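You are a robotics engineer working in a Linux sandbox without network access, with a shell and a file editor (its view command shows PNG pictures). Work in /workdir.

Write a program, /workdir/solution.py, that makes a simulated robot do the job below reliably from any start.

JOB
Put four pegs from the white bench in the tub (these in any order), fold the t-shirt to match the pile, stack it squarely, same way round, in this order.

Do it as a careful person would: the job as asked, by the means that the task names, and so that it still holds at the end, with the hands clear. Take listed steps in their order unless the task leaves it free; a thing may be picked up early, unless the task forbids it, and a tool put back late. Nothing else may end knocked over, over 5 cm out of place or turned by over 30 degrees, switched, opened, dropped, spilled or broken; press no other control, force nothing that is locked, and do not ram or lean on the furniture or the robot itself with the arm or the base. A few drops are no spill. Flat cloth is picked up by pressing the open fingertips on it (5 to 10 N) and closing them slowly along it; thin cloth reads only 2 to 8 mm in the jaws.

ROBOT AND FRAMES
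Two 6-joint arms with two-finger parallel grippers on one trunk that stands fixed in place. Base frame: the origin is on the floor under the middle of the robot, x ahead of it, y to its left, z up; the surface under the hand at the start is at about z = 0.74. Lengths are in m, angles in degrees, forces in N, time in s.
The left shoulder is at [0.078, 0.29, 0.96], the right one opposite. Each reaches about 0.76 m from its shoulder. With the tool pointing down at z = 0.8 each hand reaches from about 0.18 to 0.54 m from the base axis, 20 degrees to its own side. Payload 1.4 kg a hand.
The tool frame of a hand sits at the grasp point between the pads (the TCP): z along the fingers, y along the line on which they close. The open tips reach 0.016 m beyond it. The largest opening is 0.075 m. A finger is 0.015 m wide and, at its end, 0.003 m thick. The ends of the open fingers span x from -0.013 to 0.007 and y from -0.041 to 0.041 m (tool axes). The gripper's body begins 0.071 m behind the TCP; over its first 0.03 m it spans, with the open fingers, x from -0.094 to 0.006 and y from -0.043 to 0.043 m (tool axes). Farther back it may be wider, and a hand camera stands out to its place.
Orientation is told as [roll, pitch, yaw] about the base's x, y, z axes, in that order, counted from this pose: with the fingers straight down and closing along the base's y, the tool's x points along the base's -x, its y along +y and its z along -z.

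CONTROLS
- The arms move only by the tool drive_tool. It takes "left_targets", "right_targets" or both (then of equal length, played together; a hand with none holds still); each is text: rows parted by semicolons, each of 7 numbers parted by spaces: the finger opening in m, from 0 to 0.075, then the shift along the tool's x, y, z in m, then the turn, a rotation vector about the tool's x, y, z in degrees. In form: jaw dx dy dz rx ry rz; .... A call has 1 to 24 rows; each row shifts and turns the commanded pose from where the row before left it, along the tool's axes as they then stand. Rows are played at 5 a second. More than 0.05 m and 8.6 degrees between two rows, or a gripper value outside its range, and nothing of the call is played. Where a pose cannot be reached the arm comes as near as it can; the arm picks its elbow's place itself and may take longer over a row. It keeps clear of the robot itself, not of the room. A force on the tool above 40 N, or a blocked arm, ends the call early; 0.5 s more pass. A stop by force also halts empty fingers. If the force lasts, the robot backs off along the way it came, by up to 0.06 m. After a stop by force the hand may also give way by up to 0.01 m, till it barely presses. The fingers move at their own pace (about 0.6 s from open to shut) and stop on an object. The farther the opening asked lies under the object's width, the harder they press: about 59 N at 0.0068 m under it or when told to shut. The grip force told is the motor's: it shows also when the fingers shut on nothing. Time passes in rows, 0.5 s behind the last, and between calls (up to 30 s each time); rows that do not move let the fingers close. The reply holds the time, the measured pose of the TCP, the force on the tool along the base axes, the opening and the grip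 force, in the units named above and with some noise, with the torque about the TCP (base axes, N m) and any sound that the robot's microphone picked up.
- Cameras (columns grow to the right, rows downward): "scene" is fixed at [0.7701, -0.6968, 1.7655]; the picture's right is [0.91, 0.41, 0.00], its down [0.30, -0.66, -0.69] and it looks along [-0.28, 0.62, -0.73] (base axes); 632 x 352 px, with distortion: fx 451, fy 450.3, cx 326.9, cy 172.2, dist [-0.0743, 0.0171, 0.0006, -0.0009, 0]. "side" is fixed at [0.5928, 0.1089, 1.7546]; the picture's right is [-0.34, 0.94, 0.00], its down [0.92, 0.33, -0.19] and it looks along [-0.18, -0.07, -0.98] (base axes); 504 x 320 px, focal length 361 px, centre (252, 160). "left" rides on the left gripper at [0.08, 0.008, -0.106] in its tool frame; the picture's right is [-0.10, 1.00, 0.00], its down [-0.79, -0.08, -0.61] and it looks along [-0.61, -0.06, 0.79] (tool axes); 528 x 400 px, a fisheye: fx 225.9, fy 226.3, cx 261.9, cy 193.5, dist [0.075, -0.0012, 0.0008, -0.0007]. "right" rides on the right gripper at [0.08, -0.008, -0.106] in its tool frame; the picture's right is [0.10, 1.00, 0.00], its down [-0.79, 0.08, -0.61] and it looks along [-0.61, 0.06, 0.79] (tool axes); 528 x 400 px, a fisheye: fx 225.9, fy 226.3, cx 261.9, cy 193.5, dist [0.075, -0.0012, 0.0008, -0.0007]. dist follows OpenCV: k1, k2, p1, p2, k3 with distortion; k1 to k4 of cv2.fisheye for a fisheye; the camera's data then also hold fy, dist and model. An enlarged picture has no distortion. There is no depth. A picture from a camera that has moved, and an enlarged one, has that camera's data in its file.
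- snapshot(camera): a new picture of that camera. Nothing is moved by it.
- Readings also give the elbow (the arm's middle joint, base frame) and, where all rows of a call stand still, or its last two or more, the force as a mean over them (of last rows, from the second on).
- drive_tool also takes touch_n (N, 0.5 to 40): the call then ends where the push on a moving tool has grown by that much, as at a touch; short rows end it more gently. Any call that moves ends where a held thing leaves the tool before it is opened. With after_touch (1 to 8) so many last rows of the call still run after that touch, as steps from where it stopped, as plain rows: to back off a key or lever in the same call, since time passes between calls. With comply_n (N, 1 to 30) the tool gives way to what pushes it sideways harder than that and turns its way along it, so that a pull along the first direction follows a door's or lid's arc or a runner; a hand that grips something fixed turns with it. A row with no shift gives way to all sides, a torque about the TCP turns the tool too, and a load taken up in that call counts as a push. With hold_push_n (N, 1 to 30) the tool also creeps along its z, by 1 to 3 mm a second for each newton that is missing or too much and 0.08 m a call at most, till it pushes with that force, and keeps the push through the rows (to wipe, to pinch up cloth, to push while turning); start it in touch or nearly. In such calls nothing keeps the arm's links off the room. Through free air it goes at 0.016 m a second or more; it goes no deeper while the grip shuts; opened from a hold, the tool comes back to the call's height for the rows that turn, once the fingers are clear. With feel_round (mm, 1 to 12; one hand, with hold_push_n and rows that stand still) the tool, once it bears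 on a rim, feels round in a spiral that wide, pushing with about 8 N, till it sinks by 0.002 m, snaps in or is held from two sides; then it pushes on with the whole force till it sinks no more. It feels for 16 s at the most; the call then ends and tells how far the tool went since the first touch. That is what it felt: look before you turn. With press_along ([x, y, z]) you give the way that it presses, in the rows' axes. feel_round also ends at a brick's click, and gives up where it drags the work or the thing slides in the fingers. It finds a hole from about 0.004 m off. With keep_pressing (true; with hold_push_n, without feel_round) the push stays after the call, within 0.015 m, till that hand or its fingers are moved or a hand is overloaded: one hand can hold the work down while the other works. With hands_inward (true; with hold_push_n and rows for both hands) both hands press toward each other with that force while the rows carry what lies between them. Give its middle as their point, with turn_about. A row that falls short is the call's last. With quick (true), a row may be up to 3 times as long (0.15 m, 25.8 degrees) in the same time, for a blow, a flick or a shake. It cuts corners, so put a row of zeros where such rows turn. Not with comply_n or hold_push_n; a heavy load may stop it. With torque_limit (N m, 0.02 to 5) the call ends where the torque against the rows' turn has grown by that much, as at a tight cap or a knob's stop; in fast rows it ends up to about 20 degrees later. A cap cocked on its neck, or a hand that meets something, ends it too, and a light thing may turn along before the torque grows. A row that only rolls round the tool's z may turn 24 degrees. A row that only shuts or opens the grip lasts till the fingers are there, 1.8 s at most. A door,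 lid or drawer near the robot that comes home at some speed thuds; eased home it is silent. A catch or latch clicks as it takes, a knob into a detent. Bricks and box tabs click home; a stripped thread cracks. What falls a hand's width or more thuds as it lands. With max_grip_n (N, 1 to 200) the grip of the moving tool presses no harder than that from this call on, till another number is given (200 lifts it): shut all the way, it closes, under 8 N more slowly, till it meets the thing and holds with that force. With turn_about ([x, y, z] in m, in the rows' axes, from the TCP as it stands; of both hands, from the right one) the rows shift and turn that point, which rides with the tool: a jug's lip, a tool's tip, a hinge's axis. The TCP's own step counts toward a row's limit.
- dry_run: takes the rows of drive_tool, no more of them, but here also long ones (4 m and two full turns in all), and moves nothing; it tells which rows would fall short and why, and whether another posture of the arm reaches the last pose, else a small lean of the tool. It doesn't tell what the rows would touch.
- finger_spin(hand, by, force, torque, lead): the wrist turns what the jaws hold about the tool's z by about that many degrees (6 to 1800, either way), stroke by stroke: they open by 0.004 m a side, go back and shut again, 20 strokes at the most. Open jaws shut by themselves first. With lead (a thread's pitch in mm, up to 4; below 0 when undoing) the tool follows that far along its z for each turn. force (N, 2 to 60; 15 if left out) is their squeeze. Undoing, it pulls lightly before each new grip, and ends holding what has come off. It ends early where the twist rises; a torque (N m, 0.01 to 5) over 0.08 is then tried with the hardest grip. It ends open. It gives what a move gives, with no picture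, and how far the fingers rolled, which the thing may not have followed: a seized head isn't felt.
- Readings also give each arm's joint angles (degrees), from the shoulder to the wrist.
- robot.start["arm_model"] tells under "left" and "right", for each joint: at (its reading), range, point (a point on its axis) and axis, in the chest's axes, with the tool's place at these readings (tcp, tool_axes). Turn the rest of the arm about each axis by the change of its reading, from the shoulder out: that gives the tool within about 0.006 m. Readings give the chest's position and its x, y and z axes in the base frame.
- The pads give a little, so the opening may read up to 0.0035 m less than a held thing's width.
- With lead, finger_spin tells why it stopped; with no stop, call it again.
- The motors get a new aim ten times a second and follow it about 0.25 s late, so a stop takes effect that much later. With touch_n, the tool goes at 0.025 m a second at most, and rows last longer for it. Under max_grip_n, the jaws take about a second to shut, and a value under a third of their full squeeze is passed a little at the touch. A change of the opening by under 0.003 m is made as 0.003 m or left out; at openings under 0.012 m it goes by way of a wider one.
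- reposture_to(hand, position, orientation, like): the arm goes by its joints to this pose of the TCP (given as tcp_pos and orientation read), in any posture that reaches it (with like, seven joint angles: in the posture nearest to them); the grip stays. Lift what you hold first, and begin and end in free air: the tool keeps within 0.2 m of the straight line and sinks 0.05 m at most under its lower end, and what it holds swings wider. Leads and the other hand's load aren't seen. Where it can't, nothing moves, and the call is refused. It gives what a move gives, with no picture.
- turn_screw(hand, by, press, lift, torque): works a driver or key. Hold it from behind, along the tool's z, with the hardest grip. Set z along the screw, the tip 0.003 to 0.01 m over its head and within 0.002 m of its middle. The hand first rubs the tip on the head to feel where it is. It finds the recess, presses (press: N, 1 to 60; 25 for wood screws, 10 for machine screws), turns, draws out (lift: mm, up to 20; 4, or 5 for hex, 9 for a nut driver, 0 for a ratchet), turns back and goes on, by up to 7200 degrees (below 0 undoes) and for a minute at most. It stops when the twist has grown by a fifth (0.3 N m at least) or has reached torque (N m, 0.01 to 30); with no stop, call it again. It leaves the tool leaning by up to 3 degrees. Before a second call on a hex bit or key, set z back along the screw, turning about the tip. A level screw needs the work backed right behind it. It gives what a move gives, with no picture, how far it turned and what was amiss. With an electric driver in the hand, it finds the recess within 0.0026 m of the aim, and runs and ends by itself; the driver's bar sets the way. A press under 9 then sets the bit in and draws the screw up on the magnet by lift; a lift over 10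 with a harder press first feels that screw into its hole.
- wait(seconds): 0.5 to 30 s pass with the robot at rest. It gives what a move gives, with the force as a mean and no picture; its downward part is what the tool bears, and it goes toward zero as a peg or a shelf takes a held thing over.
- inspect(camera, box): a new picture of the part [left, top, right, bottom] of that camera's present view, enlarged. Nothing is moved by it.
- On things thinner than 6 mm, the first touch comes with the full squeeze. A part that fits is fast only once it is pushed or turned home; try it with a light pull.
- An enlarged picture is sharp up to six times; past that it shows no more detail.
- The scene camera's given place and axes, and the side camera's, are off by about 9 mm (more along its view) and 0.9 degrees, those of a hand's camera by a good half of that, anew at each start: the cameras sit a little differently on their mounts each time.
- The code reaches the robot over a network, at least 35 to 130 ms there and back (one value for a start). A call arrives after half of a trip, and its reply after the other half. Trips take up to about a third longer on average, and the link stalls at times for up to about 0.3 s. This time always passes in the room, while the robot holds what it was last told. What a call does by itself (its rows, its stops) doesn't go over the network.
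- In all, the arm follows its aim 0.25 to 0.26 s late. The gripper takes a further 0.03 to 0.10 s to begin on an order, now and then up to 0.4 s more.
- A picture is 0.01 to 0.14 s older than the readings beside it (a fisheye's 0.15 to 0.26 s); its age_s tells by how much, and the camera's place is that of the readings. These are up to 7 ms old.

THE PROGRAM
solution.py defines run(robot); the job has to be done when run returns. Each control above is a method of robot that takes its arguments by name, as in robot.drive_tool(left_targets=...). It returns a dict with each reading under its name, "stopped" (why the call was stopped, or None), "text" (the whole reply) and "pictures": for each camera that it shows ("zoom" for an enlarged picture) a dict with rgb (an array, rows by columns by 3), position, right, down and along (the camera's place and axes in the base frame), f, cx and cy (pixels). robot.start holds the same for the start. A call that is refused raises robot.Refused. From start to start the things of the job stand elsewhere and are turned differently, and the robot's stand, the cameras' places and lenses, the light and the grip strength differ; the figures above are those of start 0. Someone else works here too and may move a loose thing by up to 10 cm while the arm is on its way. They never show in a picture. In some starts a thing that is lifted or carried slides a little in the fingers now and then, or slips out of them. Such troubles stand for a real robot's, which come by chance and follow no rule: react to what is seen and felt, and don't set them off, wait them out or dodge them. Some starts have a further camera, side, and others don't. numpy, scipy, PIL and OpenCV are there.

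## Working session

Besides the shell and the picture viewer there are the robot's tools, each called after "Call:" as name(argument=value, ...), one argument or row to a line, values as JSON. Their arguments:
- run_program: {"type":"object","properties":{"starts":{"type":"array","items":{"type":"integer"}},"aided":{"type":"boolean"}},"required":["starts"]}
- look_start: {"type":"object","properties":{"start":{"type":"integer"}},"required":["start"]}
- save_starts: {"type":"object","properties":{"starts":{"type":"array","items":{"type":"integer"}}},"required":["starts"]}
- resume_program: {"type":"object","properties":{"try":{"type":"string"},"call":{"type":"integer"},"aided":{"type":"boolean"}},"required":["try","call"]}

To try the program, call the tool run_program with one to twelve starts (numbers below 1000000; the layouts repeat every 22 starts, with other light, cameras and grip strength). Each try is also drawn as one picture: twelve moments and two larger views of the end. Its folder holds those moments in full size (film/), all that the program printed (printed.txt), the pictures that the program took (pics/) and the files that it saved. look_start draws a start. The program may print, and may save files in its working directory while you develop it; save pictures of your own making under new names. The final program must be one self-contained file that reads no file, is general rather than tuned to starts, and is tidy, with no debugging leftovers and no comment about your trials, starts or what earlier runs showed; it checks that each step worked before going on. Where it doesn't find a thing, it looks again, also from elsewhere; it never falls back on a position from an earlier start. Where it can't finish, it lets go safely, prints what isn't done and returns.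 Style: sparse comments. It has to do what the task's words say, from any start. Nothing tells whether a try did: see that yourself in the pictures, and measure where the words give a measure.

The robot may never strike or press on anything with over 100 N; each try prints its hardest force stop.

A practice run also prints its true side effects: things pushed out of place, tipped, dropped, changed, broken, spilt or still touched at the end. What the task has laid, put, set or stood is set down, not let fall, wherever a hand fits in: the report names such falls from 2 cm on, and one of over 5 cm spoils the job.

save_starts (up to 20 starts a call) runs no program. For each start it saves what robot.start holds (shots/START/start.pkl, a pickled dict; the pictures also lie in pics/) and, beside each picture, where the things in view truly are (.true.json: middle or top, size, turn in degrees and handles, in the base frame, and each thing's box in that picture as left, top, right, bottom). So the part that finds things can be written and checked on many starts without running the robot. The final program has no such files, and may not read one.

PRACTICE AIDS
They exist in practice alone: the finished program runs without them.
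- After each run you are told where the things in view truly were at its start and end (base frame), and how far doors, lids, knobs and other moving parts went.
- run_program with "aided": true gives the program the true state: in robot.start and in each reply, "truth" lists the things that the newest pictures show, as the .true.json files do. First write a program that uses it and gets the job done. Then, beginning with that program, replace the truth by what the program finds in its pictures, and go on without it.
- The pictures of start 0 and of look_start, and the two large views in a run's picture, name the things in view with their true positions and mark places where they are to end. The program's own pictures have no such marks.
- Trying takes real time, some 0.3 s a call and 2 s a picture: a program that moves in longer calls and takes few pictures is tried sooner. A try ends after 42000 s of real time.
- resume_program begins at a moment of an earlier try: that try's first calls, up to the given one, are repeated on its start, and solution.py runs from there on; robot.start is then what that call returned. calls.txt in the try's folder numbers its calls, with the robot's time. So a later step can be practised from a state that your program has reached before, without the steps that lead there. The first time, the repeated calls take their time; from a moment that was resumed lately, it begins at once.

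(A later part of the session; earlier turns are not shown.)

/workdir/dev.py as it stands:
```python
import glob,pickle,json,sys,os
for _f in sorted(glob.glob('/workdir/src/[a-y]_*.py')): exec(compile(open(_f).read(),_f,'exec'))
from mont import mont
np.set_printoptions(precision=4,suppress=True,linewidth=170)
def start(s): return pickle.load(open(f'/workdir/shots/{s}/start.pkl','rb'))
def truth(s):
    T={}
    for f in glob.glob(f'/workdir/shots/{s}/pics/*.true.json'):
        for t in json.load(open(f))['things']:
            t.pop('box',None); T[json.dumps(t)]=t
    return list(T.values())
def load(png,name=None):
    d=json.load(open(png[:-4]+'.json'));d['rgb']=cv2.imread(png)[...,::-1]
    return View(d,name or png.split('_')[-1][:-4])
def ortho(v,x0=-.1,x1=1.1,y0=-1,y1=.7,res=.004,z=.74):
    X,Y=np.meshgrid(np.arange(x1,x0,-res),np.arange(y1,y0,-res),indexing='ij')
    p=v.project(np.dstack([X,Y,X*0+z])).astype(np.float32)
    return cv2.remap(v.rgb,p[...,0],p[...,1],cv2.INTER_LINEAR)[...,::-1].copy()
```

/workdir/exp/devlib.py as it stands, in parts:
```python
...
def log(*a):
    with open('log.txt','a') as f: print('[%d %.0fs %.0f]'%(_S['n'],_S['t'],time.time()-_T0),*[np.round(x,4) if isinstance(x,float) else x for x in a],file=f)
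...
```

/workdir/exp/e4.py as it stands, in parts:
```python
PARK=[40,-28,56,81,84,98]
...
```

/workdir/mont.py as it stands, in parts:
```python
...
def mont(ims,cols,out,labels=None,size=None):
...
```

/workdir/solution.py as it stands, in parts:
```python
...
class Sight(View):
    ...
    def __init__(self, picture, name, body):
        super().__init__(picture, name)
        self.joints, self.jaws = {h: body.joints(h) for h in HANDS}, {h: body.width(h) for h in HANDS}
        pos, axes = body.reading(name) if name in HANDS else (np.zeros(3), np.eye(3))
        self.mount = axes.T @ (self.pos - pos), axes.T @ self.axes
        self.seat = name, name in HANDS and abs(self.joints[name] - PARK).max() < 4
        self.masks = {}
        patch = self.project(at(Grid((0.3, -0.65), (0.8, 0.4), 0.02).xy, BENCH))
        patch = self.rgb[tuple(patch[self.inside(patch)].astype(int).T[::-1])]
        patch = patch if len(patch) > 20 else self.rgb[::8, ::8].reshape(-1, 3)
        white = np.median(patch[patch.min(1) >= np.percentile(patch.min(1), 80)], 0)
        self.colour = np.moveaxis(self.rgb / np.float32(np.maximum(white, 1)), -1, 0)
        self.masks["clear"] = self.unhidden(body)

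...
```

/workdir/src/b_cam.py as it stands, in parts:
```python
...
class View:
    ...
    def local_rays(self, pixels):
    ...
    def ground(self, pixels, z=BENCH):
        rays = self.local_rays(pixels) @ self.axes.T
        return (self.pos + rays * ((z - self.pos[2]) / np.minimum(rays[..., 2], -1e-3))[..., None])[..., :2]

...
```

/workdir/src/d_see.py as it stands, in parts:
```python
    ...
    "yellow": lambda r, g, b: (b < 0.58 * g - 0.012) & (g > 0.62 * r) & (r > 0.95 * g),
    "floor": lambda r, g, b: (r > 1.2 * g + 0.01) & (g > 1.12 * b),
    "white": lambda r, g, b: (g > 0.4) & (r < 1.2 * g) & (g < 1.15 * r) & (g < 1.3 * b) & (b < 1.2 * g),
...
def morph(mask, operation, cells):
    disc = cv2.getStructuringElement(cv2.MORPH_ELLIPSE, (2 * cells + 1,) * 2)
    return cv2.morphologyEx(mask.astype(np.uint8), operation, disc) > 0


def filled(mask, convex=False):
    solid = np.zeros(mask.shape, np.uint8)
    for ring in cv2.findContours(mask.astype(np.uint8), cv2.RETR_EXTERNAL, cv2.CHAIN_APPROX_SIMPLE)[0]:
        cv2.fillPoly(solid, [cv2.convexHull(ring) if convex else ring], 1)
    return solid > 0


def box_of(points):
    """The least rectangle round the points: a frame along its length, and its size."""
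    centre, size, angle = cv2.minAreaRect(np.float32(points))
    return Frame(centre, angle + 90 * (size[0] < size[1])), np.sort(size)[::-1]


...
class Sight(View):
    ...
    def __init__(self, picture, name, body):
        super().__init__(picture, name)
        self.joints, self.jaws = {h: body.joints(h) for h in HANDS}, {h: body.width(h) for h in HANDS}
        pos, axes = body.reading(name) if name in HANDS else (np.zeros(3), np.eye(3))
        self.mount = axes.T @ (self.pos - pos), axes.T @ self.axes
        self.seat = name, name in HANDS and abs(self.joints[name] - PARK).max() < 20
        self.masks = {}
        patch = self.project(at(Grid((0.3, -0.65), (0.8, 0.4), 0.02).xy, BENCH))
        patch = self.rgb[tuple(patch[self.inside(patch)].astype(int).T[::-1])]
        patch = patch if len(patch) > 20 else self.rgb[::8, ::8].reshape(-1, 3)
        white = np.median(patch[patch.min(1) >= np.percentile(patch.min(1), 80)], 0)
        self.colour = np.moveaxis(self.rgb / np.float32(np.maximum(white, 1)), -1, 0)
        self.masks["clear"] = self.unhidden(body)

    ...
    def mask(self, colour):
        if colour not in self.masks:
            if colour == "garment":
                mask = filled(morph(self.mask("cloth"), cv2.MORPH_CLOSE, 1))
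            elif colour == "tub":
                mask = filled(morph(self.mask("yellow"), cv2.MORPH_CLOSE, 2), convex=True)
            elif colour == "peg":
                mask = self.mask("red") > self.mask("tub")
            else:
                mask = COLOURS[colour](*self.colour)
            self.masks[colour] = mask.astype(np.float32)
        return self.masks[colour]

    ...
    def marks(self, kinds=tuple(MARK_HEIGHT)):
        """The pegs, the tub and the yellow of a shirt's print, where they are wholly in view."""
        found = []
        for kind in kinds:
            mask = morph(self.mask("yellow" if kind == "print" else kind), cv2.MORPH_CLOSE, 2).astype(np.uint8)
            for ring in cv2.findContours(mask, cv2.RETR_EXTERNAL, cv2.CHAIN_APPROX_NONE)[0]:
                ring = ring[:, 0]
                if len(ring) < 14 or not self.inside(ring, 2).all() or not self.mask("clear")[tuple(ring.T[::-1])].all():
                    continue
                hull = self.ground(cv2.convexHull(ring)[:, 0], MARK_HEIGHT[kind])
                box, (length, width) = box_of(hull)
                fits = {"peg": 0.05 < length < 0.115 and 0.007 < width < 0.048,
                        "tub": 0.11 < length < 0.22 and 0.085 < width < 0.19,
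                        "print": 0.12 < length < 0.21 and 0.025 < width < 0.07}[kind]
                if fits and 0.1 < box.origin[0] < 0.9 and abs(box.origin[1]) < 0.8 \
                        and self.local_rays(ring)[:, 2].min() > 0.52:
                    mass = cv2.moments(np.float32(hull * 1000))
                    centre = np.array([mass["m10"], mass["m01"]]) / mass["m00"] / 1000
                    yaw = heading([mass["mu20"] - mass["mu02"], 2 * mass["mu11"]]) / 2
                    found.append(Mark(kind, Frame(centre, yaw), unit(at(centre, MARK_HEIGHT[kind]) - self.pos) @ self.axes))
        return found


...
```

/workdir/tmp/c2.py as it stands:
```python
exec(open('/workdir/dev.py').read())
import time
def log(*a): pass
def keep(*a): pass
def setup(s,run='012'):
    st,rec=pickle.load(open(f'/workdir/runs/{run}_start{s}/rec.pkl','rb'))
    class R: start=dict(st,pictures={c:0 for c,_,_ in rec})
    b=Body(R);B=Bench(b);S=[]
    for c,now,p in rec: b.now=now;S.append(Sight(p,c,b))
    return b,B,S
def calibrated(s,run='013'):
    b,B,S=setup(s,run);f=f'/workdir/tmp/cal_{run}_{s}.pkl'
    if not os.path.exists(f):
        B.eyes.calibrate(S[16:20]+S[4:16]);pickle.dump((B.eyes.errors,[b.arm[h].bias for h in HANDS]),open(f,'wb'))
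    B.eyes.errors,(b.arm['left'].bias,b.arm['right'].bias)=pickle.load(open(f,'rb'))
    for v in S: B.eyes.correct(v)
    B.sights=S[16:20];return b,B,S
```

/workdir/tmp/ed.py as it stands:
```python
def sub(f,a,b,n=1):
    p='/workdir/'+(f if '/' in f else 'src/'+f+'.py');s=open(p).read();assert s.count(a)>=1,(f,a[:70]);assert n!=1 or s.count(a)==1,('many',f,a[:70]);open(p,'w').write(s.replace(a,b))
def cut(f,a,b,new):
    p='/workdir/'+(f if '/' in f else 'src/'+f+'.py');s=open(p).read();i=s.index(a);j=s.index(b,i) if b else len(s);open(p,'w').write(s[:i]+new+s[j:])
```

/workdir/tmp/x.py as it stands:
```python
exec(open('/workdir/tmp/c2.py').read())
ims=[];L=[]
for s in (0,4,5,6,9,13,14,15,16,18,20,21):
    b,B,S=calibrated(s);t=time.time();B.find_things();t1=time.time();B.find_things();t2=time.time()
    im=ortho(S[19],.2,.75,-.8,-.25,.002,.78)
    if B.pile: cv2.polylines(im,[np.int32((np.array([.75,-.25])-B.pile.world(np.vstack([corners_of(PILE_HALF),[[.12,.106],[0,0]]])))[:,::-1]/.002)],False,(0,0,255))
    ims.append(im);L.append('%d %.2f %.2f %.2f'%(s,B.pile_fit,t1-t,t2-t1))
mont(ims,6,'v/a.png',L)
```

```bash
cd /workdir && cat sim/t5.py sim/t6.py; export OPENBLAS_NUM_THREADS=1; cat > tmp/x2.py <<'E'
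exec(open('/workdir/tmp/c2.py').read())
for s in (0,4,5,6):
    b,B,S=calibrated(s)
    for v in S[16:20]:
        mask = morph(v.mask("yellow"), cv2.MORPH_CLOSE, 2).astype(np.uint8)
        for ring in cv2.findContours(mask, cv2.RETR_EXTERNAL, cv2.CHAIN_APPROX_NONE)[0]:
            ring=ring[:,0]
            if len(ring)<6: continue
            hull=v.ground(cv2.convexHull(ring)[:,0],.78);box,size=box_of(hull)
            print(s,v.name,len(ring),box.origin.round(2),size.round(3),v.mask('clear')[tuple(ring.T[::-1])].all(), v.local_rays(ring)[:,2].min().round(2))
E
python3 tmp/x2.py
```

```text
from t2 import *
def strip(r,F,su=.245):
    for sg in(-1,1):
        A={'left':F.world([.118,sg*su]),'right':F.world([.45,sg*.167])}
        pinch(r,{'left':(A['left'],-sg*60),'right':(A['right'],sg*45)})
        B={'left':F.world([.118,sg*(.215-su+.045)]),'right':F.world([.45,sg*(.215-.167+.04)])}
        path(r,{h:arc(A[h],B[h],.35*norm(A[h]-B[h])) for h in A},2);let(r)
def job(a):
    c,soft,mu=a
    r=Rig(soft=soft,c=c,mu=mu,pile=((.55,-.42),0));r.c.flat((.55,0),90,-1);r.move({},.5);F=Frame((.55,.23),-90);out=[]
    def snap(l,y=-.11,w=.17):
        im=r.c.picture(.002,(.38,.72,y-w,y+w));out.append((im,l))
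        if y<-.3: cv2.rectangle(im,(31,24),(139,146),(0,0,255))
    strip(r,F);snap('%s'%(a,),.08);X=r.c.X[:,:3].copy();best=(0,0)
    for u,d0,hg,T in[(.075,.055,.1,1.2)]:
        r.c.place(X);U={'right':-u,'left':u}
        pinch(r,{h:(F.world([d0,u]),0) for h,u in U.items()})
        path(r,{h:arc(F.world([d0,u]),F.world([.475-d0,u]),hg,.785) for h,u in U.items()},T);let(r);snap('%s %s %s'%(d0,hg,T));s=r.score(Frame(F.world([.345,0]),-90))
        if s['fill']>best[0]: best=(s['fill'],r.c.X[:,:3].copy())
    G=lambda x,y,z,yaw,w=.078:{h:[*(np.array([x,y])+way(yaw+90)*SIGN[h]*w),z,yaw+90] for h in HANDS}
    def go(L,T): path(r,{h:[g[h] for g in L] for h in HANDS},T)
    r.c.place(best[1]);r.depth=8;pinch(r,{h:(F.world([.41,u]),0) for h,u in U.items()})
    go([G(.55,-.14,.88,-90),G(.55,-.05,1.02,-90),G(.5,-.25,1.02,-45),G(.44,-.42,1.02,0),G(.44,-.42,1.0,0),G(.52,-.42,.94,0),G(.59,-.42,.87,0),G(.62,-.42,.81,0)],7);let(r);snap('II',-.42)
    r.c.place(X);pinch(r,{h:(F.world([.055,u]),0) for h,u in U.items()})
    go([G(.55,.1,.95,-90),G(.55,-.15,1.23,-90),G(.6,-.3,1.23,-45),G(.67,-.42,1.23,0),G(.66,-.42,1.2,0),G(.56,-.42,1.11,0),G(.45,-.42,.99,0),G(.52,-.42,.94,0),G(.59,-.42,.87,0),G(.62,-.42,.82,0)],9);let(r);snap('IV',-.42)
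    return out
if __name__=='__main__':
    from multiprocessing import Pool
    R=sum(Pool(2).map(job,[(.016,.02,.5),(.016,.006,.5),(.021,.01,.5),(.019,.01,.9)]),[]);mont([x[0] for x in R],8,'/workdir/v/a.png',[x[1] for x in R])
from t5 import *
def job(a):
    c,soft,mu=a
    r=Rig(soft=soft,c=c,mu=mu,pile=((.55,-.42),0));r.c.flat((.55,0),90,-1);r.move({},.5);F=Frame((.55,.23),-90);out=[]
    def snap(l,y=-.11,w=.17):
        im=r.c.picture(.002,(.38,.72,y-w,y+w));out.append((im,l))
        if y<-.3: cv2.rectangle(im,(31,24),(139,146),(0,0,255))
    strip(r,F);U={'right':-.078,'left':.078}
    pinch(r,{h:(F.world([.04,u]),0) for h,u in U.items()})
    path(r,{h:arc(F.world([.04,u]),F.world([.45,u]),.13,.785) for h,u in U.items()},2);let(r);snap(str(a));X=r.c.X[:,:3].copy()
    G=lambda x,y,z,yaw,w=.082:{h:[*(np.array([x,y])+way(yaw+90)*SIGN[h]*w),z,yaw+90+SIGN[h]*ang] for h in HANDS}
    def go(L,T): path(r,{h:[g[h] for g in L] for h in HANDS},T)
    d=np.percentile(F.local(X)[:,0],3)
    for depth,ang in[(8,-45),(2,-45),(8,-90),(4,0)]:
        r.c.place(X);r.depth=depth;pinch(r,{h:(F.world([d+.017,u*1.1]),SIGN[h]*ang) for h,u in U.items()},.05)
        go([G(.55,-.05,.88,-90),G(.55,-.18,1.04,-90),G(.6,-.3,1.04,-45),G(.68,-.42,1.04,0),G(.67,-.42,1.01,0),G(.6,-.42,.94,0),G(.52,-.42,.87,0),G(.455,-.42,.81,0)],7);let(r);snap('%d %d'%(depth,ang),-.42)
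    r=Rig(soft=soft,c=c,mu=mu);r.c.flat((.53,0),0);pinch(r,{h:((.31,SIGN[h]*.167),SIGN[h]*45) for h in HANDS});ang=45
    H=lambda x,z:{h:[x,SIGN[h]*.16,z] for h in HANDS};go([H(.4,1),H(.42,1.25),H(.42,1.25)],3);X=r.c.X.copy();V=r.c.V.copy();import copy;st=copy.deepcopy((r.cmd,r.p,r.f));o=[]
    for T,T2,xf in[(1.2,1.6,.69),(.6,1.2,.69),(.4,1.,.69),(.4,1.,.62),(.6,1.6,.69)]:
        r.c.X[:]=X;r.c.V[:]=V;r.c.m.set(fresh=-99);r.cmd,r.p,r.f=copy.deepcopy(st);go([H(xf,1.22)],T);go([H(.33,.77)],T2);r.move({},.6);o.append((round(r.point(0,0)[0],2).item(),round(float(r.c.X[:,0].min()),2)))
        if xf>.65 and T<1: out.append((r.c.picture(.004,(.2,.88,-.34,.34)),'%s %s'%(T,T2)))
    print(a,o)
    return out
from multiprocessing import Pool
R=sum(Pool(2).map(job,[(.016,.02,.5),(.016,.006,.5),(.021,.01,.5),(.019,.01,.9)]),[]);mont([x[0] for x in R],8,'/workdir/v/a.png',[x[1] for x in R])
0 side 144 [0.37 0.32] [0.139 0.114] True 0.94
0 side 58 [ 0.41 -0.55] [0.09  0.029] True 0.85
0 scene 113 [0.37 0.31] [0.151 0.143] True 0.99
0 left 46 [549.03 101.53] [16.474 13.166] True 0.57
0 left 145 [0.36 0.32] [0.137 0.121] True 0.78
0 left 46 [ 445.86 -363.51] [24.107  5.188] True 0.44
0 right 57 [ 492.92 -282.56] [46.255  9.501] False 0.63
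0 right 7 [ 0.41 -0.55] [0.01  0.007] True 0.7
0 right 11 [ 0.43 -0.52] [0.017 0.005] True 0.72
0 right 52 [512.95 233.34] [38.85 11.64] True 0.63
0 right 111 [0.38 0.28] [0.165 0.091] True 0.58
4 side 34 [ 0.47 -0.48] [0.033 0.026] True 0.91
4 side 118 [0.33 0.2 ] [0.136 0.113] True 0.99
4 scene 13 [ 0.54 -0.17] [0.016 0.008] True 0.95
4 scene 169 [0.33 0.2 ] [0.157 0.129] True 0.98
4 scene 15 [ 0.63 -0.85] [0.025 0.011] True 0.73
4 scene 40 [ 0.48 -0.49] [0.063 0.017] True 0.87
4 scene 11 [ 0.56 -0.84] [0.016 0.01 ] True 0.75
4 scene 11 [ 0.54 -0.85] [0.017 0.008] True 0.75
4 scene 10 [ 0.49 -0.85] [0.018 0.006] True 0.77
4 scene 26 [ 0.44 -0.85] [0.041 0.019] True 0.77
4 scene 11 [ 0.4  -0.85] [0.021 0.007] True 0.78
4 left 46 [546.12  90.89] [17.847 15.574] True 0.61
4 left 14 [ 523.17 -126.52] [14.419  1.003] True 0.55
4 left 149 [0.33 0.19] [0.13  0.121] True 0.73
4 left 84 [ 430.92 -373.29] [55.599 11.877] True 0.44
4 right 16 [ 0.32 -0.88] [0.032 0.003] True 0.49
4 right 115 [ 0.49 -0.87] [0.262 0.013] False 0.54
4 right 7 [ 0.66 -0.87] [0.017 0.006] False 0.72
4 right 72 [ 496.33 -285.83] [53.753 13.544] True 0.58
4 right 75 [517.23 240.14] [50.736 14.588] True 0.58
4 right 152 [0.33 0.19] [0.135 0.124] True 0.62
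5 side 130 [0.35 0.18] [0.138 0.112] True 0.99
5 scene 180 [0.36 0.18] [0.128 0.127] True 0.96
5 scene 10 [ 0.91 -0.6 ] [0.011 0.006] True 0.77
5 scene 8 [ 0.89 -0.6 ] [0.011 0.003] True 0.78
5 scene 6 [ 0.39 -0.19] [0.007 0.005] True 0.99
5 scene 20 [ 0.79 -0.87] [0.031 0.005] True 0.77
5 scene 42 [ 0.73 -0.86] [0.067 0.016] True 0.78
5 scene 53 [ 0.64 -0.87] [0.088 0.012] True 0.8
5 scene 16 [ 0.34 -0.57] [0.026 0.009] True 0.93
5 scene 18 [ 0.56 -0.87] [0.027 0.016] True 0.83
5 scene 17 [ 0.53 -0.87] [0.019 0.017] True 0.83
5 scene 24 [ 0.46 -0.87] [0.043 0.013] True 0.85
5 scene 8 [ 0.43 -0.87] [0.015 0.005] True 0.85
5 scene 48 [ 0.35 -0.87] [0.089 0.017] True 0.86
5 scene 8 [ 0.27 -0.88] [0.019 0.003] True 0.88
5 left 64 [536.65 109.31] [23.78  22.699] True 0.57
5 left 8 [ 508.79 -124.63] [5.96  1.456] True 0.49
5 left 139 [0.35 0.18] [0.127 0.12 ] True 0.76
5 left 70 [ 425.88 -379.85] [38.79  9.76] True 0.43
5 right 16 [ 0.31 -0.9 ] [0.032 0.003] True 0.46
5 right 82 [ 473.77 -308.45] [63.575 16.109] True 0.55
5 right 8 [ 0.51 -0.89] [0.02  0.004] True 0.61
5 right 33 [ 0.36 -0.59] [0.06  0.014] True 0.63
5 right 81 [497.15 260.74] [59.086 18.276] True 0.57
5 right 148 [0.34 0.18] [0.132 0.126] True 0.61
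6 side 125 [0.55 0.43] [0.13  0.113] True 0.94
6 side 52 [ 0.39 -0.43] [0.076 0.026] True 0.82
6 scene 124 [0.55 0.42] [0.146 0.136] True 0.99
6 left 53 [543.36 142.46] [28.671 15.417] True 0.56
6 left 62 [0.49 0.41] [0.09  0.064] False 0.88
6 left 12 [0.54 0.35] [0.024 0.01 ] False 0.93
6 left 14 [ 527.39 -169.34] [13.984  0.   ] True 0.51
6 left 20 [ 513.1  -214.28] [19.842  0.   ] True 0.49
6 left 69 [ 457.06 -351.99] [44.769  7.564] True 0.44
6 right 6 [ 0.32 -0.83] [0.011 0.002] True 0.59
6 right 8 [ 0.34 -0.83] [0.016 0.003] True 0.6
6 right 26 [ 0.43 -0.83] [0.056 0.005] False 0.65
6 right 64 [ 498.55 -257.94] [48.407 14.338] True 0.56
6 right 14 [ 0.39 -0.47] [0.023 0.01 ] True 0.78
6 right 24 [ 0.38 -0.43] [0.035 0.016] True 0.79
6 right 79 [494.22 272.59] [56.313 14.854] True 0.48
6 right 114 [0.55 0.4 ] [0.166 0.11 ] True 0.67
```

```bash
cd /workdir; export OPENBLAS_NUM_THREADS=1; cat > tmp/x2.py <<'E'
exec(open('/workdir/tmp/c2.py').read())
ims=[];L=[]
for s in (0,4,5,6,9,13,14,15,16,18,20,21):
    b,B,S=calibrated(s)
    for v in (S[16],S[17],S[19]):
        r,g,bl=v.colour
        m=((bl<.8*g-.012)&(r>.92*g)&(r<1.3*g)&(g>.4))
        im=ortho(v,.2,.75,-.8,-.25,.003,.78);v.rgb=v.rgb.copy();v.rgb[m]=(255,0,255)
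        ims.append(np.hstack([im,ortho(v,.2,.75,-.8,-.25,.003,.78)]) if 0 else ortho(v,.2,.75,-.8,-.25,.003,.78));L.append('%d %s'%(s,v.name))
mont(ims,9,'v/a.png',L)
E
python3 tmp/x2.py
```

```text
(no output)
```

View /workdir/v/a.png

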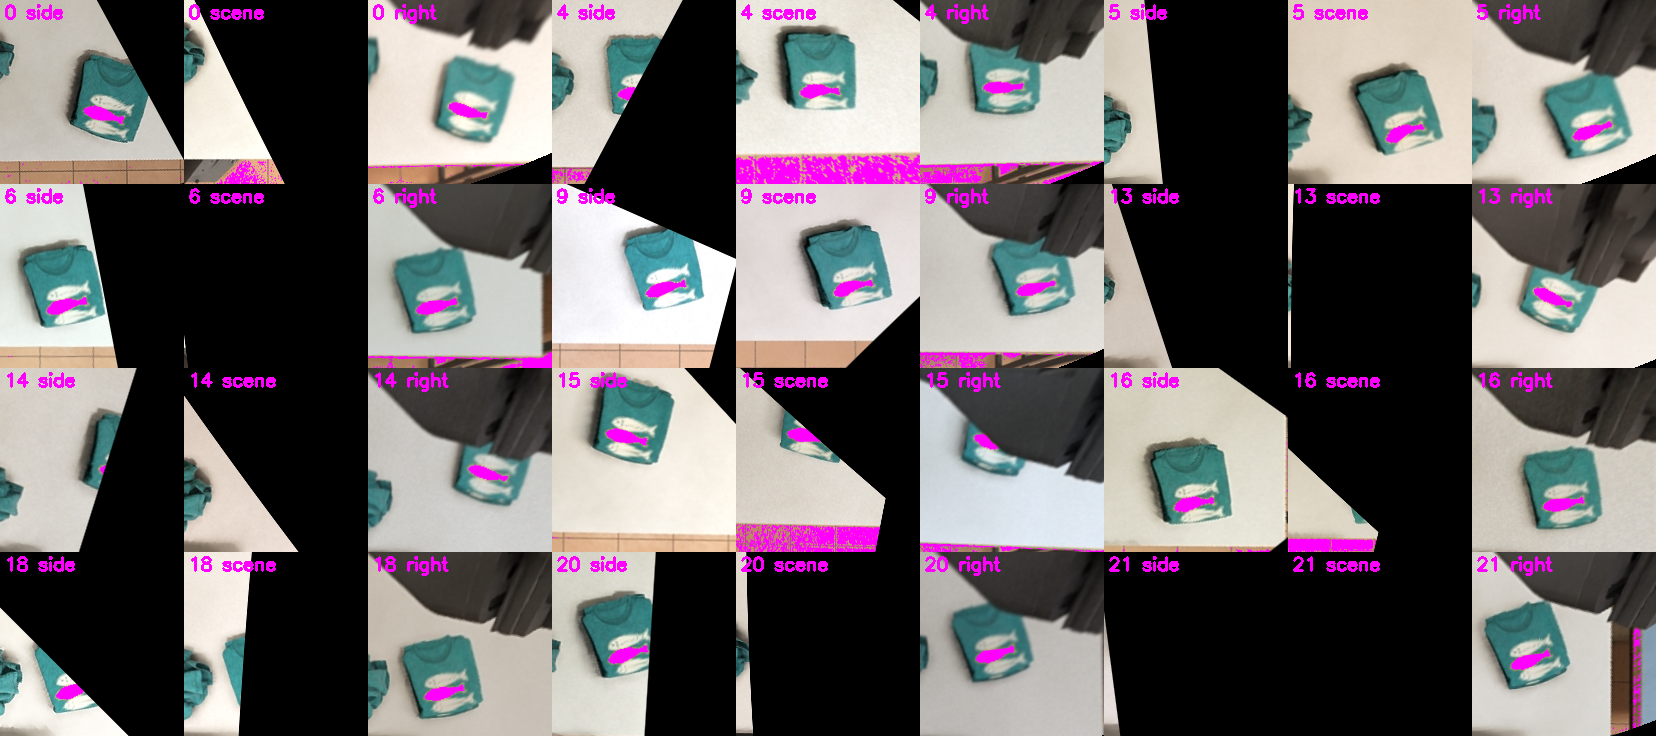

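```bash
cd /workdir/tmp && export OPENBLAS_NUM_THREADS=1; python3 - <<'E'
from ed import *
sub('d_see','''    "floor": lambda''','''    "ochre": lambda r, g, b: (b < 0.8 * g - 0.012) & (r > 0.92 * g) & (r < 1.3 * g) & (g > 0.35),
    "floor": lambda''')
sub('d_see','''            elif colour == "peg":
''','''            elif colour == "print":
                mask = self.mask("ochre") * filled(morph(self.mask("cloth"), cv2.MORPH_CLOSE, 2), convex=True)
            elif colour == "peg":
''')
sub('d_see','self.mask("yellow" if kind == "print" else kind)','self.mask(kind)')
sub('d_see','0.12 < length < 0.21 and 0.025 < width < 0.07','0.09 < length < 0.18 and 0.018 < width < 0.06')
E
rm -f cal_013_*.pkl; cd ..; python3 tmp/x.py
```

```text
(no output)
```

View /workdir/v/a.png

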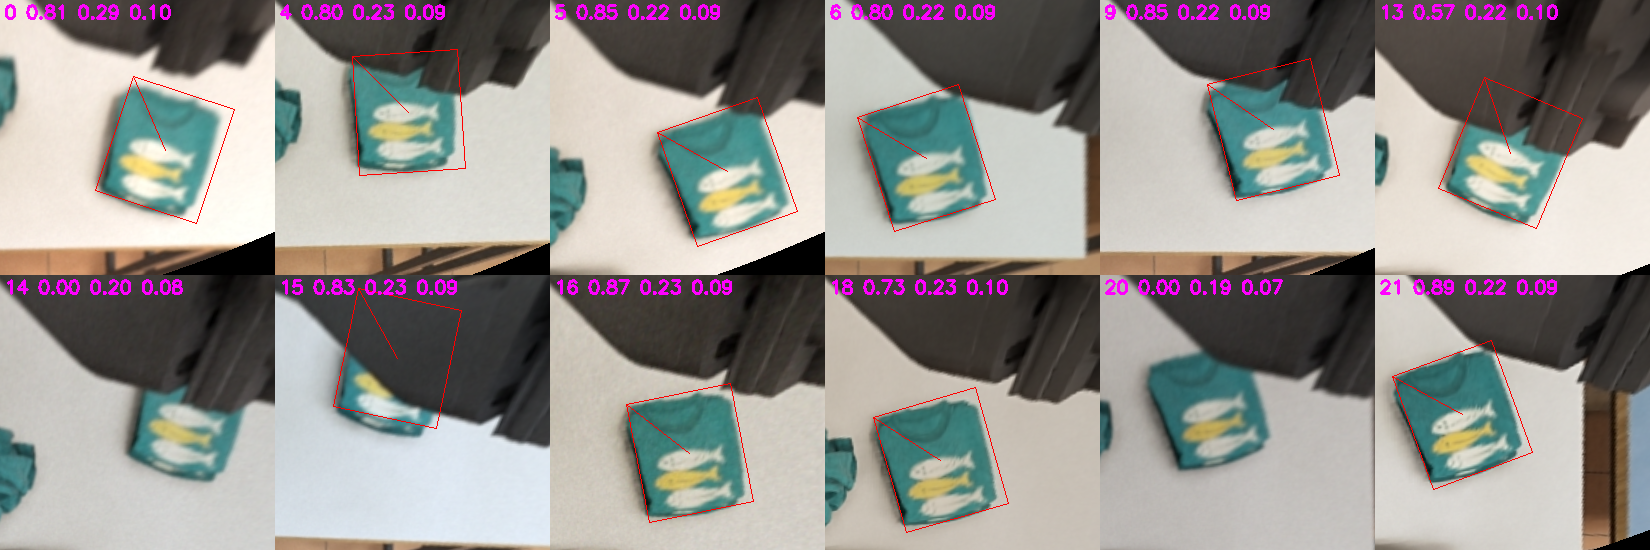

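```bash
cd /workdir/tmp && python3 - <<'E'
from ed import *
sub('d_see','PARK).max() < 20','PARK).max() < 4')
sub('tmp/c2.py',"    class R:","    if run<'014': PARK[:]=[40,-28,56,81,84,98]\n    class R:")
E
cd ..; cat exp/e4.py sim/t2.py; cat runs/008_start11/log.txt | cut -c1-260 | head -60
```

```text
PARK=[40,-28,56,81,84,98]
def join(*parts):
    return {h:sum((p[h] for p in parts),[]) for h in parts[0]}
def ends(p): return {h:r[-1][:2] for h,r in p.items()}
def park(b,hands=HANDS,begin=None): return b.swing({h:(*b.arm[h].forward(PARK),.06) for h in hands},begin=begin)
def pegs_truth(b):
    tub=things('peg tub')[0]; tp=np.array(tub['top'])
    for k,p in enumerate(things('peg')):
        c=np.array(p['centre']); h='left'; arm=b.arm[h]
        out=arm.bearing(c); yaw=out+wrap(p['yaw']-out,180)
        g=b.leaning(h,at(c,.76),yaw)
        g=(g[0]+UP*abs(g[1][2,1])*.02,g[1])
        up=b.leaning(h,at(c,.84),yaw)
        a=b.swing({h:(*up,.045)},.7); a=join(a,b.route({h:[g,g,(*g,0)]},begin=ends(a))); b.play(a); w=b.width(h)
        tq=tp[:2]-.015*way(arm.bearing(tp))+way(arm.bearing(tp)+90)*.012*(k-1.5)
        t=b.leaning(h,at(tq,.785),room=1); tu=b.leaning(h,at(tq,.85),room=1)
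        b.go({h:[up,tu,t,t,(*t,.03),tu]},.3,60); log('peg',c,w)
RES=.004
GX,GY=np.meshgrid(np.arange(.05,.95,RES),np.arange(-.8,.6,RES),indexing='ij')
def teal_mask(v,off):
    p=v.project(np.dstack([GX+off[0],GY+off[1],GX*0+.747])).astype(np.float32)
    im=cv2.remap(v.rgb,p[...,0],p[...,1],cv2.INTER_LINEAR).astype(float)
    c=im[50:150,120:280].reshape(-1,3);c=c[c.sum(1)>=np.percentile(c.sum(1),70)];n=im/np.median(c,0)
    return n,(n[...,1]>1.35*n[...,0]+.01)&(n[...,2]>1.25*n[...,0])&(n[...,1]>.75*n[...,2])
def outline(v,off):
    n,m=teal_mask(v,off)
    m=ndimage.binary_fill_holes(ndimage.binary_closing(m,iterations=2));m=ndimage.binary_opening(m)
    lab,k=ndimage.label(m);c=shirt()['centre'];d=np.hypot(GX-c[0],GY-c[1])+(lab==0)*9
    m=(lab==lab.flat[np.argmin(d)])&(d<.4)
    ct=max(cv2.findContours(m.astype(np.uint8),cv2.RETR_EXTERNAL,cv2.CHAIN_APPROX_NONE)[0],key=len)[:,0]
    return np.c_[GX[ct[:,1],0],GY[0,ct[:,0]]],np.c_[GX[m],GY[m]]
def zoom(robot,cam,v,c,r=.34):
    p=v.project(np.array([at(c[:2]+r*way(a),.74) for a in range(0,360,30)]));p=p[p[:,0]>-9000]
    lo=np.clip(p.min(0),0,v.size-30);hi=np.clip(p.max(0),lo+29,v.size)
    try: robot.inspect(camera=cam,box=[int(x) for x in(*lo,*hi)])
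    except robot.Refused as e: log('refused',e)
def look(b,off):
    r=b.robot;V={c:View(r.snapshot(camera=c)['pictures'][c],c) for c in('left','right','scene','side')}
    t=shirt();c=np.array(t['centre']);O=outline(V['side'],off);logshirt('look')
    for cam in V: zoom(r,cam,V[cam],c,norm(O[0]-c[:2]).max()+.04)
    return t,O
def pinches(b,h,xy,closing,want):
    arm=b.arm[h];out=[]
    for dev in range(-75,91,15):
        for half in(0,180):
            yaw=want+wrap(closing-90+dev+half-want)
            if abs(yaw-want)>85: continue
            for lean in sorted(range(-40,41,5),key=abs):
                ax=facing(yaw,lean);pos=at(xy,BENCH+.002)-ax[:,2]*TIP+UP*.008*abs(np.sin(np.radians(lean)))
                q,room=arm.solve(pos,ax);q2,room2=arm.solve(pos+UP*.07,ax)
                if min(room,room2)>4 and min(q[2],q2[2],arm.solve(pos-UP*.013,ax)[0][2])>26:
                    out.append((abs(dev)+.7*abs(lean)+.1*abs(yaw-want),yaw,pos,ax,arm.balls(q,.06),lean,dev));break
    return sorted(out,key=lambda c:c[0])
def apart(A,B): return (norm(A[:,None,:3]-B[None,:,:3])-A[:,None,3]-B[None,:,3]).min()
def plan_pair(b,pts,O,inset):
    G=[]
    for p in pts:
        e=O[0][np.argmin(norm(O[0]-p))];e=e if norm(e-p)<.03 else p
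        near=O[1][norm(O[1]-e)<.06];inw=unit(near.mean(0)-e+.02*(O[1].mean(0)-e));G.append((e+inw*inset,heading(inw)))
    best=None
    for g in(G,G[::-1]):
        rot=wrap(heading(g[0][0]-g[1][0])-90)
        if abs(rot)>115: continue
        C=[pinches(b,h,*k,rot-SIGN[h]*15) for h,k in zip(HANDS,g)]
        for l in C[0]:
            for r in C[1]:
                c=l[0]+r[0]+abs(rot)*.5
                if (best is None or c<best[0]) and apart(l[4],r[4])>.012: best=(c,rot,{'left':l,'right':r})
    return best
def held(b,x,z,span,yaw,y0=0): return {h:[b.leaning(h,[x,y0+SIGN[h]*span/2,z],yaw[h])] for h in HANDS}
def fling(b,plan,near,jaw,nclose,dynamic,guess):
    _,rot,C=plan
    log('plan',round(rot),[(C[h][2],round(C[h][1]),C[h][5],C[h][6]) for h in HANDS])
    P=lambda dz,j:{h:[(C[h][2]+UP*dz,C[h][3],j)] for h in HANDS}
    a=b.swing({h:v[0] for h,v in P(.07,jaw).items()})
    a=join(a,P(.05,jaw),P(.02,jaw),P(0,jaw),P(-.011,jaw),P(-.012,jaw),*[P(-.012+.0002*(k+1),jaw*(1-(k+1)/nclose)) for k in range(nclose)])
    if not b.play(a): b.go(join(P(.02,jaw),P(-.01,jaw),P(-.01,0)))
    log('pinched',[(b.pose(h)[0][2],b.force(h)[2],b.width(h),b.now[h+'_grasp_force']) for h in HANDS])
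    yaw={h:C[h][1]-rot for h in HANDS};mid=(C['left'][2]+C['right'][2])/2;span=norm(C['left'][2]-C['right'][2]);sp=max(span,guess,.2)
    st=P(.05,0)
    for s in(.25,.5,.75,1):
        m=mid+(np.array([.5,0,1.2])-mid)*s;r=rot*(1-s);d=span+(sp-span)*s
        st=join(st,{h:[b.leaning(h,m+at(way(90+r),0)*SIGN[h]*d/2,yaw[h]+r)] for h in HANDS})
    b.go(st,.4,80)
    if min(b.width(h) for h in HANDS)>.0012:
        for k in range(8):
            ten=(b.force('right')[1]-b.force('left')[1])/2;ms=b.pose('left')[0][1]-b.pose('right')[0][1]
            log('stretch',sp,ms,ten,[b.width(h) for h in HANDS])
            if ten>5.5 or sp>.6: break
            sp+=.03; b.go(held(b,.5,1.2,sp,yaw))
        sp=ms-.012
    shot(b.robot,'scene','left');logshirt('hang')
    t=shirt();L=.42 if t is None else np.clip(2.1*(1.2-t['centre'][2]),.25,.44)
    xe=near+.06;xf=min(xe+L+.03,.66)
    if dynamic:
        a=b.route(held(b,.36,1.2,sp,yaw),.4,100);a=join(a,b.route(held(b,xf,.8+L,sp,yaw),.72,125,ends(a)))
    else: a=b.route(held(b,xf,.78+L,sp,yaw),.3,60)
    st=join(*[held(b,xf+(xe+.03-xf)*s,.78+L*(1-s),sp,yaw) for s in(.33,.66,1)])
    a=join(a,b.route(st,.53 if dynamic else .35,100,ends(a)))
    e=held(b,xe,.763,sp,yaw);a=join(a,b.route(join(e,e),.2,100,ends(a)))
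    e={h:[(*v[0],jaw),(v[0][0]+UP*.03,v[0][1]),(v[0][0]+UP*.09,v[0][1])] for h,v in e.items()};a=join(a,e)
    a=join(a,b.route(held(b,max(xe,.32),1.0,max(sp,.36),{h:-SIGN[h]*40 for h in HANDS}),.5,100,ends(a)))
    b.play(a); b.play(park(b))
def quad(O):
    H=cv2.convexHull(O.astype(np.float32))[:,0].astype(float);H=list(H)
    while len(H)>4:
        A=np.array(H);u,w=np.roll(A,1,0)-A,np.roll(A,-1,0)-A;H.pop(int(np.argmin(np.abs(u[:,0]*w[:,1]-u[:,1]*w[:,0]))))
    return np.array(H)
def run(robot):
    robot=Spy(robot); b=Body(robot)
    sid=which(robot); var=VAR[sid]; log('start',sid,var)
    near={2:.2,6:.26,12:.29,15:.27,17:.26,19:.21,11:.2}[sid%22]
    b.play(park(b))
    V={c:View(robot.snapshot(camera=c)['pictures'][c],c) for c in('left','right','scene','side')}
    n,_=teal_mask(V['side'],(0,0));red=(n[...,0]>1.7*n[...,1])&(n[...,0]>1.6*n[...,2]);off=[]
    for p in things('peg'):
        m=red&(np.hypot(GX-p['centre'][0],GY-p['centre'][1])<.058)
        if m.sum()>20: off.append([GX[m].mean()-p['centre'][0],GY[m].mean()-p['centre'][1]])
    off=np.median(off,0);log('off',off)
    pegs_truth(b); b.play(park(b))
    for it in range(6):
        t,O=look(b,off);oc=np.array(t['own_corners'])[:,:2]
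        if it==5 or time.time()-_T0>2500: break
        depth=np.array([norm(O[0]-p).min() for p in oc]);cand=[]
        if var['truth']:
            if it==0: cand.append((oc[2:],.36))
            if depth[:2].max()<.03: cand.append((oc[:2],.24))
            if it>0 and depth[2:].max()<.02: cand.append((oc[2:]*.65+.35*np.array(t['neck'][:2]),.2))
            cand.append((oc[:2],.2))
        Q=quad(O[0]);pairs=[(i,(i+1)%4) for i in range(4)]
        if it==0 and not var['truth']: cand+=[(Q[[i,i+2]],.2) for i in sorted((0,1),key=lambda i:-abs(Q[i,1]-Q[i+2,1]))]
        pairs.sort(key=lambda p:(Q[list(p),0].max()<near+.13)*1-norm(Q[p[0]]-Q[p[1]]))
        cand+=[(Q[list(p)],.2) for p in pairs]
        for pts,guess in cand:
            plan=plan_pair(b,pts,O,var['inset'])
            if plan: break
            log('no plan',pts.tolist())
        else: break
        log('pick',np.round(pts,3).tolist(),depth)
        try: fling(b,plan,near,var['jaw'],var['nclose'],var['dyn'],guess)
        except Exception:
            log(traceback.format_exc()); b.grip({h:.06 for h in HANDS}); b.play(park(b))
VAR={s:dict(truth=k<8,dyn=k%2,jaw=(.06,.045)[k//2%2],inset=(.02,.018)[k//2%2],nclose=(4,2,4)[k//4]) for k,s in enumerate([2,6,12,15,17,19,11,100,257,1001,9999,999999])}
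from bot import *
def pinch(r,P,jaw=.04):
    g=lambda z,j:{h:(at(p,z),facing(a),j) for h,(p,a) in P.items()}
    r.move(g(.85,jaw),.3);r.move({},.5);r.move(g(.75,jaw),.3);r.move({},.5);r.move(g(.755,0),.8)
def path(r,P,secs):
    n=len(next(iter(P.values())))
    for i in range(n): r.move({h:(np.array(p[i][:3]),r.cmd[h][1] if len(p[i])<4 else facing(p[i][3])) for h,p in P.items()},secs/n)
def let(r):
    r.move({},.4);H=[h for h in HANDS if r.pin[h]];r.move({h:(*r.cmd[h][:2],.04) for h in H},.4);r.move({h:(r.cmd[h][0]+UP*.3,r.cmd[h][1]) for h in H},1)
def arc(a,b,hgt,z=.775,n=12):
    s=np.linspace(0,np.pi,n+1)[1:];k=(1-np.cos(s))/2;return np.c_[a+(b-a)*k[:,None],.758+(z-.758)*k+hgt*np.sin(s)]
if __name__=='__main__':
    r=Rig();r.c.flat((.55,0),90,-1);r.move({},.5);r.snap();F=Frame((.55,.23),-90)
    for sg in(-1,1):
        A={'left':F.world([.105,sg*.225]),'right':F.world([.45,sg*.167])}
        pinch(r,{'left':(A['left'],-sg*32),'right':(A['right'],sg*45)})
        B={'left':F.world([.105,sg*(.215-.225+.012)]),'right':F.world([.45,sg*(.215-.167+.012)])}
        path(r,{h:arc(A[h],B[h],.3*norm(A[h]-B[h])) for h in A},2);r.snap();let(r);r.snap()
    np.save('/workdir/tmp/strip.npy',r.c.X[:,:3]);X=r.c.X[:,:3].copy()
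    for hg in(.06,.11,.17):
        r.c.place(X);a=F.world([.03,0]);pinch(r,{'right':(a,0)});P=arc(a,F.world([.44,0]),hg)
        path(r,{'right':P[:7]},1.7);r.snap(tilt=70);path(r,{'right':P[7:]},1.3);let(r);r.snap(str(hg));print(r.score(Frame(F.world([.345,0]),-90)))
        np.save('/workdir/tmp/packet%d.npy'%(hg*100),r.c.X[:,:3])
    r.show(cols=5)
[0 0s 0] start 11 {'truth': True, 'dyn': 0, 'jaw': 0.045, 'inset': 0.018, 'nclose': 2}
[5 2s 10] off [-0.008  0.001]
[7 10s 27] peg [0.244 0.296 0.748] 0.014
[9 17s 47] peg [0.375 0.005 0.748] 0.0131
[11 23s 64] peg [0.563 0.009 0.748] 0.0145
[13 29s 80] peg [0.373 0.093 0.748] 0.0
[18 31s 90] look {'top_z': 0.828, 'own_corners': [[0.269, -0.226, 0.742], [0.349, -0.247, 0.745], [0.37, -0.3, 0.741], [0.264, -0.154, 0.741]], 'lies_open': 0.18, 'neck': [0.45, -0.202, 0.749]}
[22 31s 96] pick [[0.37, -0.3], [0.264, -0.154]] [0.019 0.057 0.014 0.014]
[22 31s 96] plan 35 [(array([ 0.268, -0.156,  0.758]), 50, 0, 0), (array([ 0.363, -0.294,  0.758]), -3, 0, 0)]
[23 40s 745] pinched [(np.float64(0.7684), np.float64(5.2), 0.0041, 15.0), (np.float64(0.7614), np.float64(10.1), 0.0046, 8.4)]
[24 43s 894] stretch 0.36 0.3589 0.15 [0.0037, 0.0025]
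[25 44s 933] stretch 0.39 0.383 1.05 [0.0037, 0.0025]
[26 45s 964] stretch 0.42 0.4048 1.55 [0.0037, 0.0025]
[27 46s 987] stretch 0.45 0.4205 2.95 [0.0037, 0.0025]
[28 47s 1018] stretch 0.48 0.4342 5.15 [0.0037, 0.0025]
[29 47s 1056] stretch 0.51 0.4451 6.3 [0.0039, 0.0025]
[31 47s 1071] hang {'top_z': 1.208, 'own_corners': [[0.5, -0.103, 1.083], [0.514, -0.157, 1.125], [0.525, -0.229, 1.158], [0.483, 0.206, 1.132]], 'lies_open': 0.22, 'neck': [0.513, 0.007, 1.052]}
[37 54s 1332] look {'top_z': 0.804, 'own_corners': [[0.342, -0.08, 0.75], [0.335, -0.125, 0.751], [0.31, -0.195, 0.745], [0.267, 0.229, 0.741]], 'lies_open': 0.35, 'neck': [0.397, 0.019, 0.742]}
[41 54s 1339] pick [[0.34, -0.12], [0.312, 0.156]] [0.037 0.027 0.009 0.003]
[41 54s 1339] plan 8 [(array([0.309, 0.138, 0.758]), -13, 0, 0), (array([ 0.346, -0.121,  0.758]), 65, 0, 0)]
[42 60s 1581] pinched [(np.float64(0.7577), np.float64(7.6), 0.0035, 56.1), (np.float64(0.7589), np.float64(7.8), 0.0046, 56.3)]
[43 62s 1744] stretch 0.2611 0.2529 -1.65 [0.0032, 0.0044]
[44 63s 1777] stretch 0.2911 0.2736 1.7 [0.0032, 0.0046]
[45 64s 1807] stretch 0.3211 0.2845 2.9 [0.0032, 0.0046]
[46 65s 1835] stretch 0.3511 0.2926 3.95 [0.0032, 0.0046]
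[47 66s 1858] stretch 0.3811 0.3011 6.25 [0.0032, 0.0046]
[49 66s 1868] hang {'top_z': 1.23, 'own_corners': [[0.467, 0.139, 0.894], [0.476, -0.077, 0.865], [0.505, -0.185, 1.12], [0.524, 0.148, 1.055]], 'lies_open': 0.16, 'neck': [0.536, 0.002, 1.171]}
[55 72s 2007] look {'top_z': 0.789, 'own_corners': [[0.439, 0.139, 0.742], [0.468, -0.072, 0.744], [0.281, -0.185, 0.743], [0.296, 0.186, 0.741]], 'lies_open': 0.49, 'neck': [0.353, 0.006, 0.746]}
[59 72s 2013] pick [[0.439, 0.139], [0.468, -0.072]] [0.025 0.024 0.006 0.031]
[59 72s 2013] plan 5 [(array([0.436, 0.146, 0.758]), -6, 0, 0), (array([ 0.457, -0.08 ,  0.758]), 29, 0, 0)]
[60 82s 2304] pinched [(np.float64(0.7592), np.float64(4.8), 0.0048, 56.1), (np.float64(0.7586), np.float64(4.2), 0.0046, 16.6)]
[61 85s 2403] stretch 0.24 0.2216 2.8 [0.0046, 0.0046]
[62 85s 2434] stretch 0.27 0.2334 4.35 [0.0046, 0.0046]
[63 86s 2464] stretch 0.3 0.2412 5.05 [0.0046, 0.0046]
[64 87s 2489] stretch 0.33 0.2514 9.65 [0.0046, 0.0046]
[66 87s 2499] hang {'top_z': 1.233, 'own_corners': [[0.513, 0.118, 1.181], [0.511, -0.108, 1.199], [0.479, -0.164, 0.896], [0.52, 0.15, 0.848]], 'lies_open': 0.13, 'neck': [0.491, -0.005, 0.819]}
[72 94s 2696] look {'top_z': 0.776, 'own_corners': [[0.281, 0.127, 0.758], [0.285, -0.09, 0.749], [0.491, -0.185, 0.744], [0.51, 0.238, 0.748]], 'lies_open': 0.66, 'neck': [0.595, 0.017, 0.747]}
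```

```bash
cd /workdir; cat tmp/a8e.py; ls runs/008_start11 runs/008_start11/pics; cat mont.py
```

```text
exec(open('dev.py').read())
ims=[];lab=[]
for s,i in [(100,3),(1001,3),(1001,4)]:
    Z=sorted(glob.glob(f'runs/008_start{s}/pics/*_zoom.png'))
    L=sorted(glob.glob(f'runs/008_start{s}/pics/*_scene.png'))
    for k in (0,2): 
        im=cv2.imread(Z[4*i+k]);f=min(520/im.shape[1],340/im.shape[0]);ims.append(cv2.resize(im,None,fx=f,fy=f));lab.append(f'{s}:{i}')
    im=cv2.imread(L[1+2*i]);f=min(520/im.shape[1],340/im.shape[0]);ims.append(cv2.resize(im,None,fx=f,fy=f));lab.append('hang')
mont(ims,3,'v/a.png',lab)
runs/008_start11:
calls.txt
film
film.png
log.txt
pics
printed.txt
solution.py

runs/008_start11/pics:
000_left.json
000_left.png
000_right.json
000_right.png
000_scene.json
000_scene.png
000_side.json
000_side.png
002_left.json
002_left.png
003_right.json
003_right.png
004_scene.json
004_scene.png
005_side.json
005_side.png
019_left.json
019_left.png
020_right.json
020_right.png
021_scene.json
021_scene.png
022_side.json
022_side.png
023_zoom.json
023_zoom.png
024_zoom.json
024_zoom.png
025_zoom.json
025_zoom.png
026_zoom.json
026_zoom.png
036_scene.json
036_scene.png
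037_left.json
037_left.png
041_left.json
041_left.png
042_right.json
042_right.png
043_scene.json
043_scene.png
044_side.json
044_side.png
045_zoom.json
045_zoom.png
046_zoom.json
046_zoom.png
047_zoom.json
047_zoom.png
048_zoom.json
048_zoom.png
057_scene.json
057_scene.png
058_left.json
058_left.png
062_left.json
062_left.png
063_right.json
063_right.png
064_scene.json
064_scene.png
065_side.json
065_side.png
066_zoom.json
066_zoom.png
067_zoom.json
067_zoom.png
068_zoom.json
068_zoom.png
069_zoom.json
069_zoom.png
076_scene.json
076_scene.png
077_left.json
077_left.png
081_left.json
081_left.png
082_right.json
082_right.png
083_scene.json
083_scene.png
084_side.json
084_side.png
085_zoom.json
085_zoom.png
086_zoom.json
086_zoom.png
087_zoom.json
087_zoom.png
088_zoom.json
088_zoom.png
import cv2,numpy as np
def mont(ims,cols,out,labels=None,size=None):
    if size: ims=[cv2.resize(i,size,interpolation=cv2.INTER_AREA) for i in ims]
    h=max(i.shape[0] for i in ims);w=max(i.shape[1] for i in ims)
    rows=(len(ims)+cols-1)//cols
    M=np.zeros((rows*h,cols*w,3),np.uint8)
    for k,i in enumerate(ims):
        if i.ndim==2: i=np.dstack([i]*3)
        r,c=divmod(k,cols);M[r*h:r*h+i.shape[0],c*w:c*w+i.shape[1]]=i
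        if labels: cv2.putText(M,str(labels[k]),(c*w+4,r*h+18),0,.6,(255,0,255),2)
    cv2.imwrite(out,M)
```

```bash
cd /workdir; export OPENBLAS_NUM_THREADS=1; cat > tmp/r8.py <<'E'
exec(open('/workdir/dev.py').read())
import re
R=[]
for d in sorted(glob.glob('/workdir/runs/008_start*')):
    Z=sorted(glob.glob(d+'/pics/*_zoom.png'));T=[eval(l.split('look',1)[1]) for l in open(d+'/log.txt') if '] look' in l]
    for i in range(len(Z)//4): R.append((d.split('start')[1]+':%d'%i,load(Z[4*i+3]),T[i]))
if __name__=='__main__':
    R=[r for r in R if not r[0].endswith(':0')]
    mont([ortho(v,.17,.8,-.33,.33,.0036) for _,v,_ in R],9,'v/a.png',[r[0] for r in R])
E
python3 tmp/r8.py
```

```text
(no output)
```

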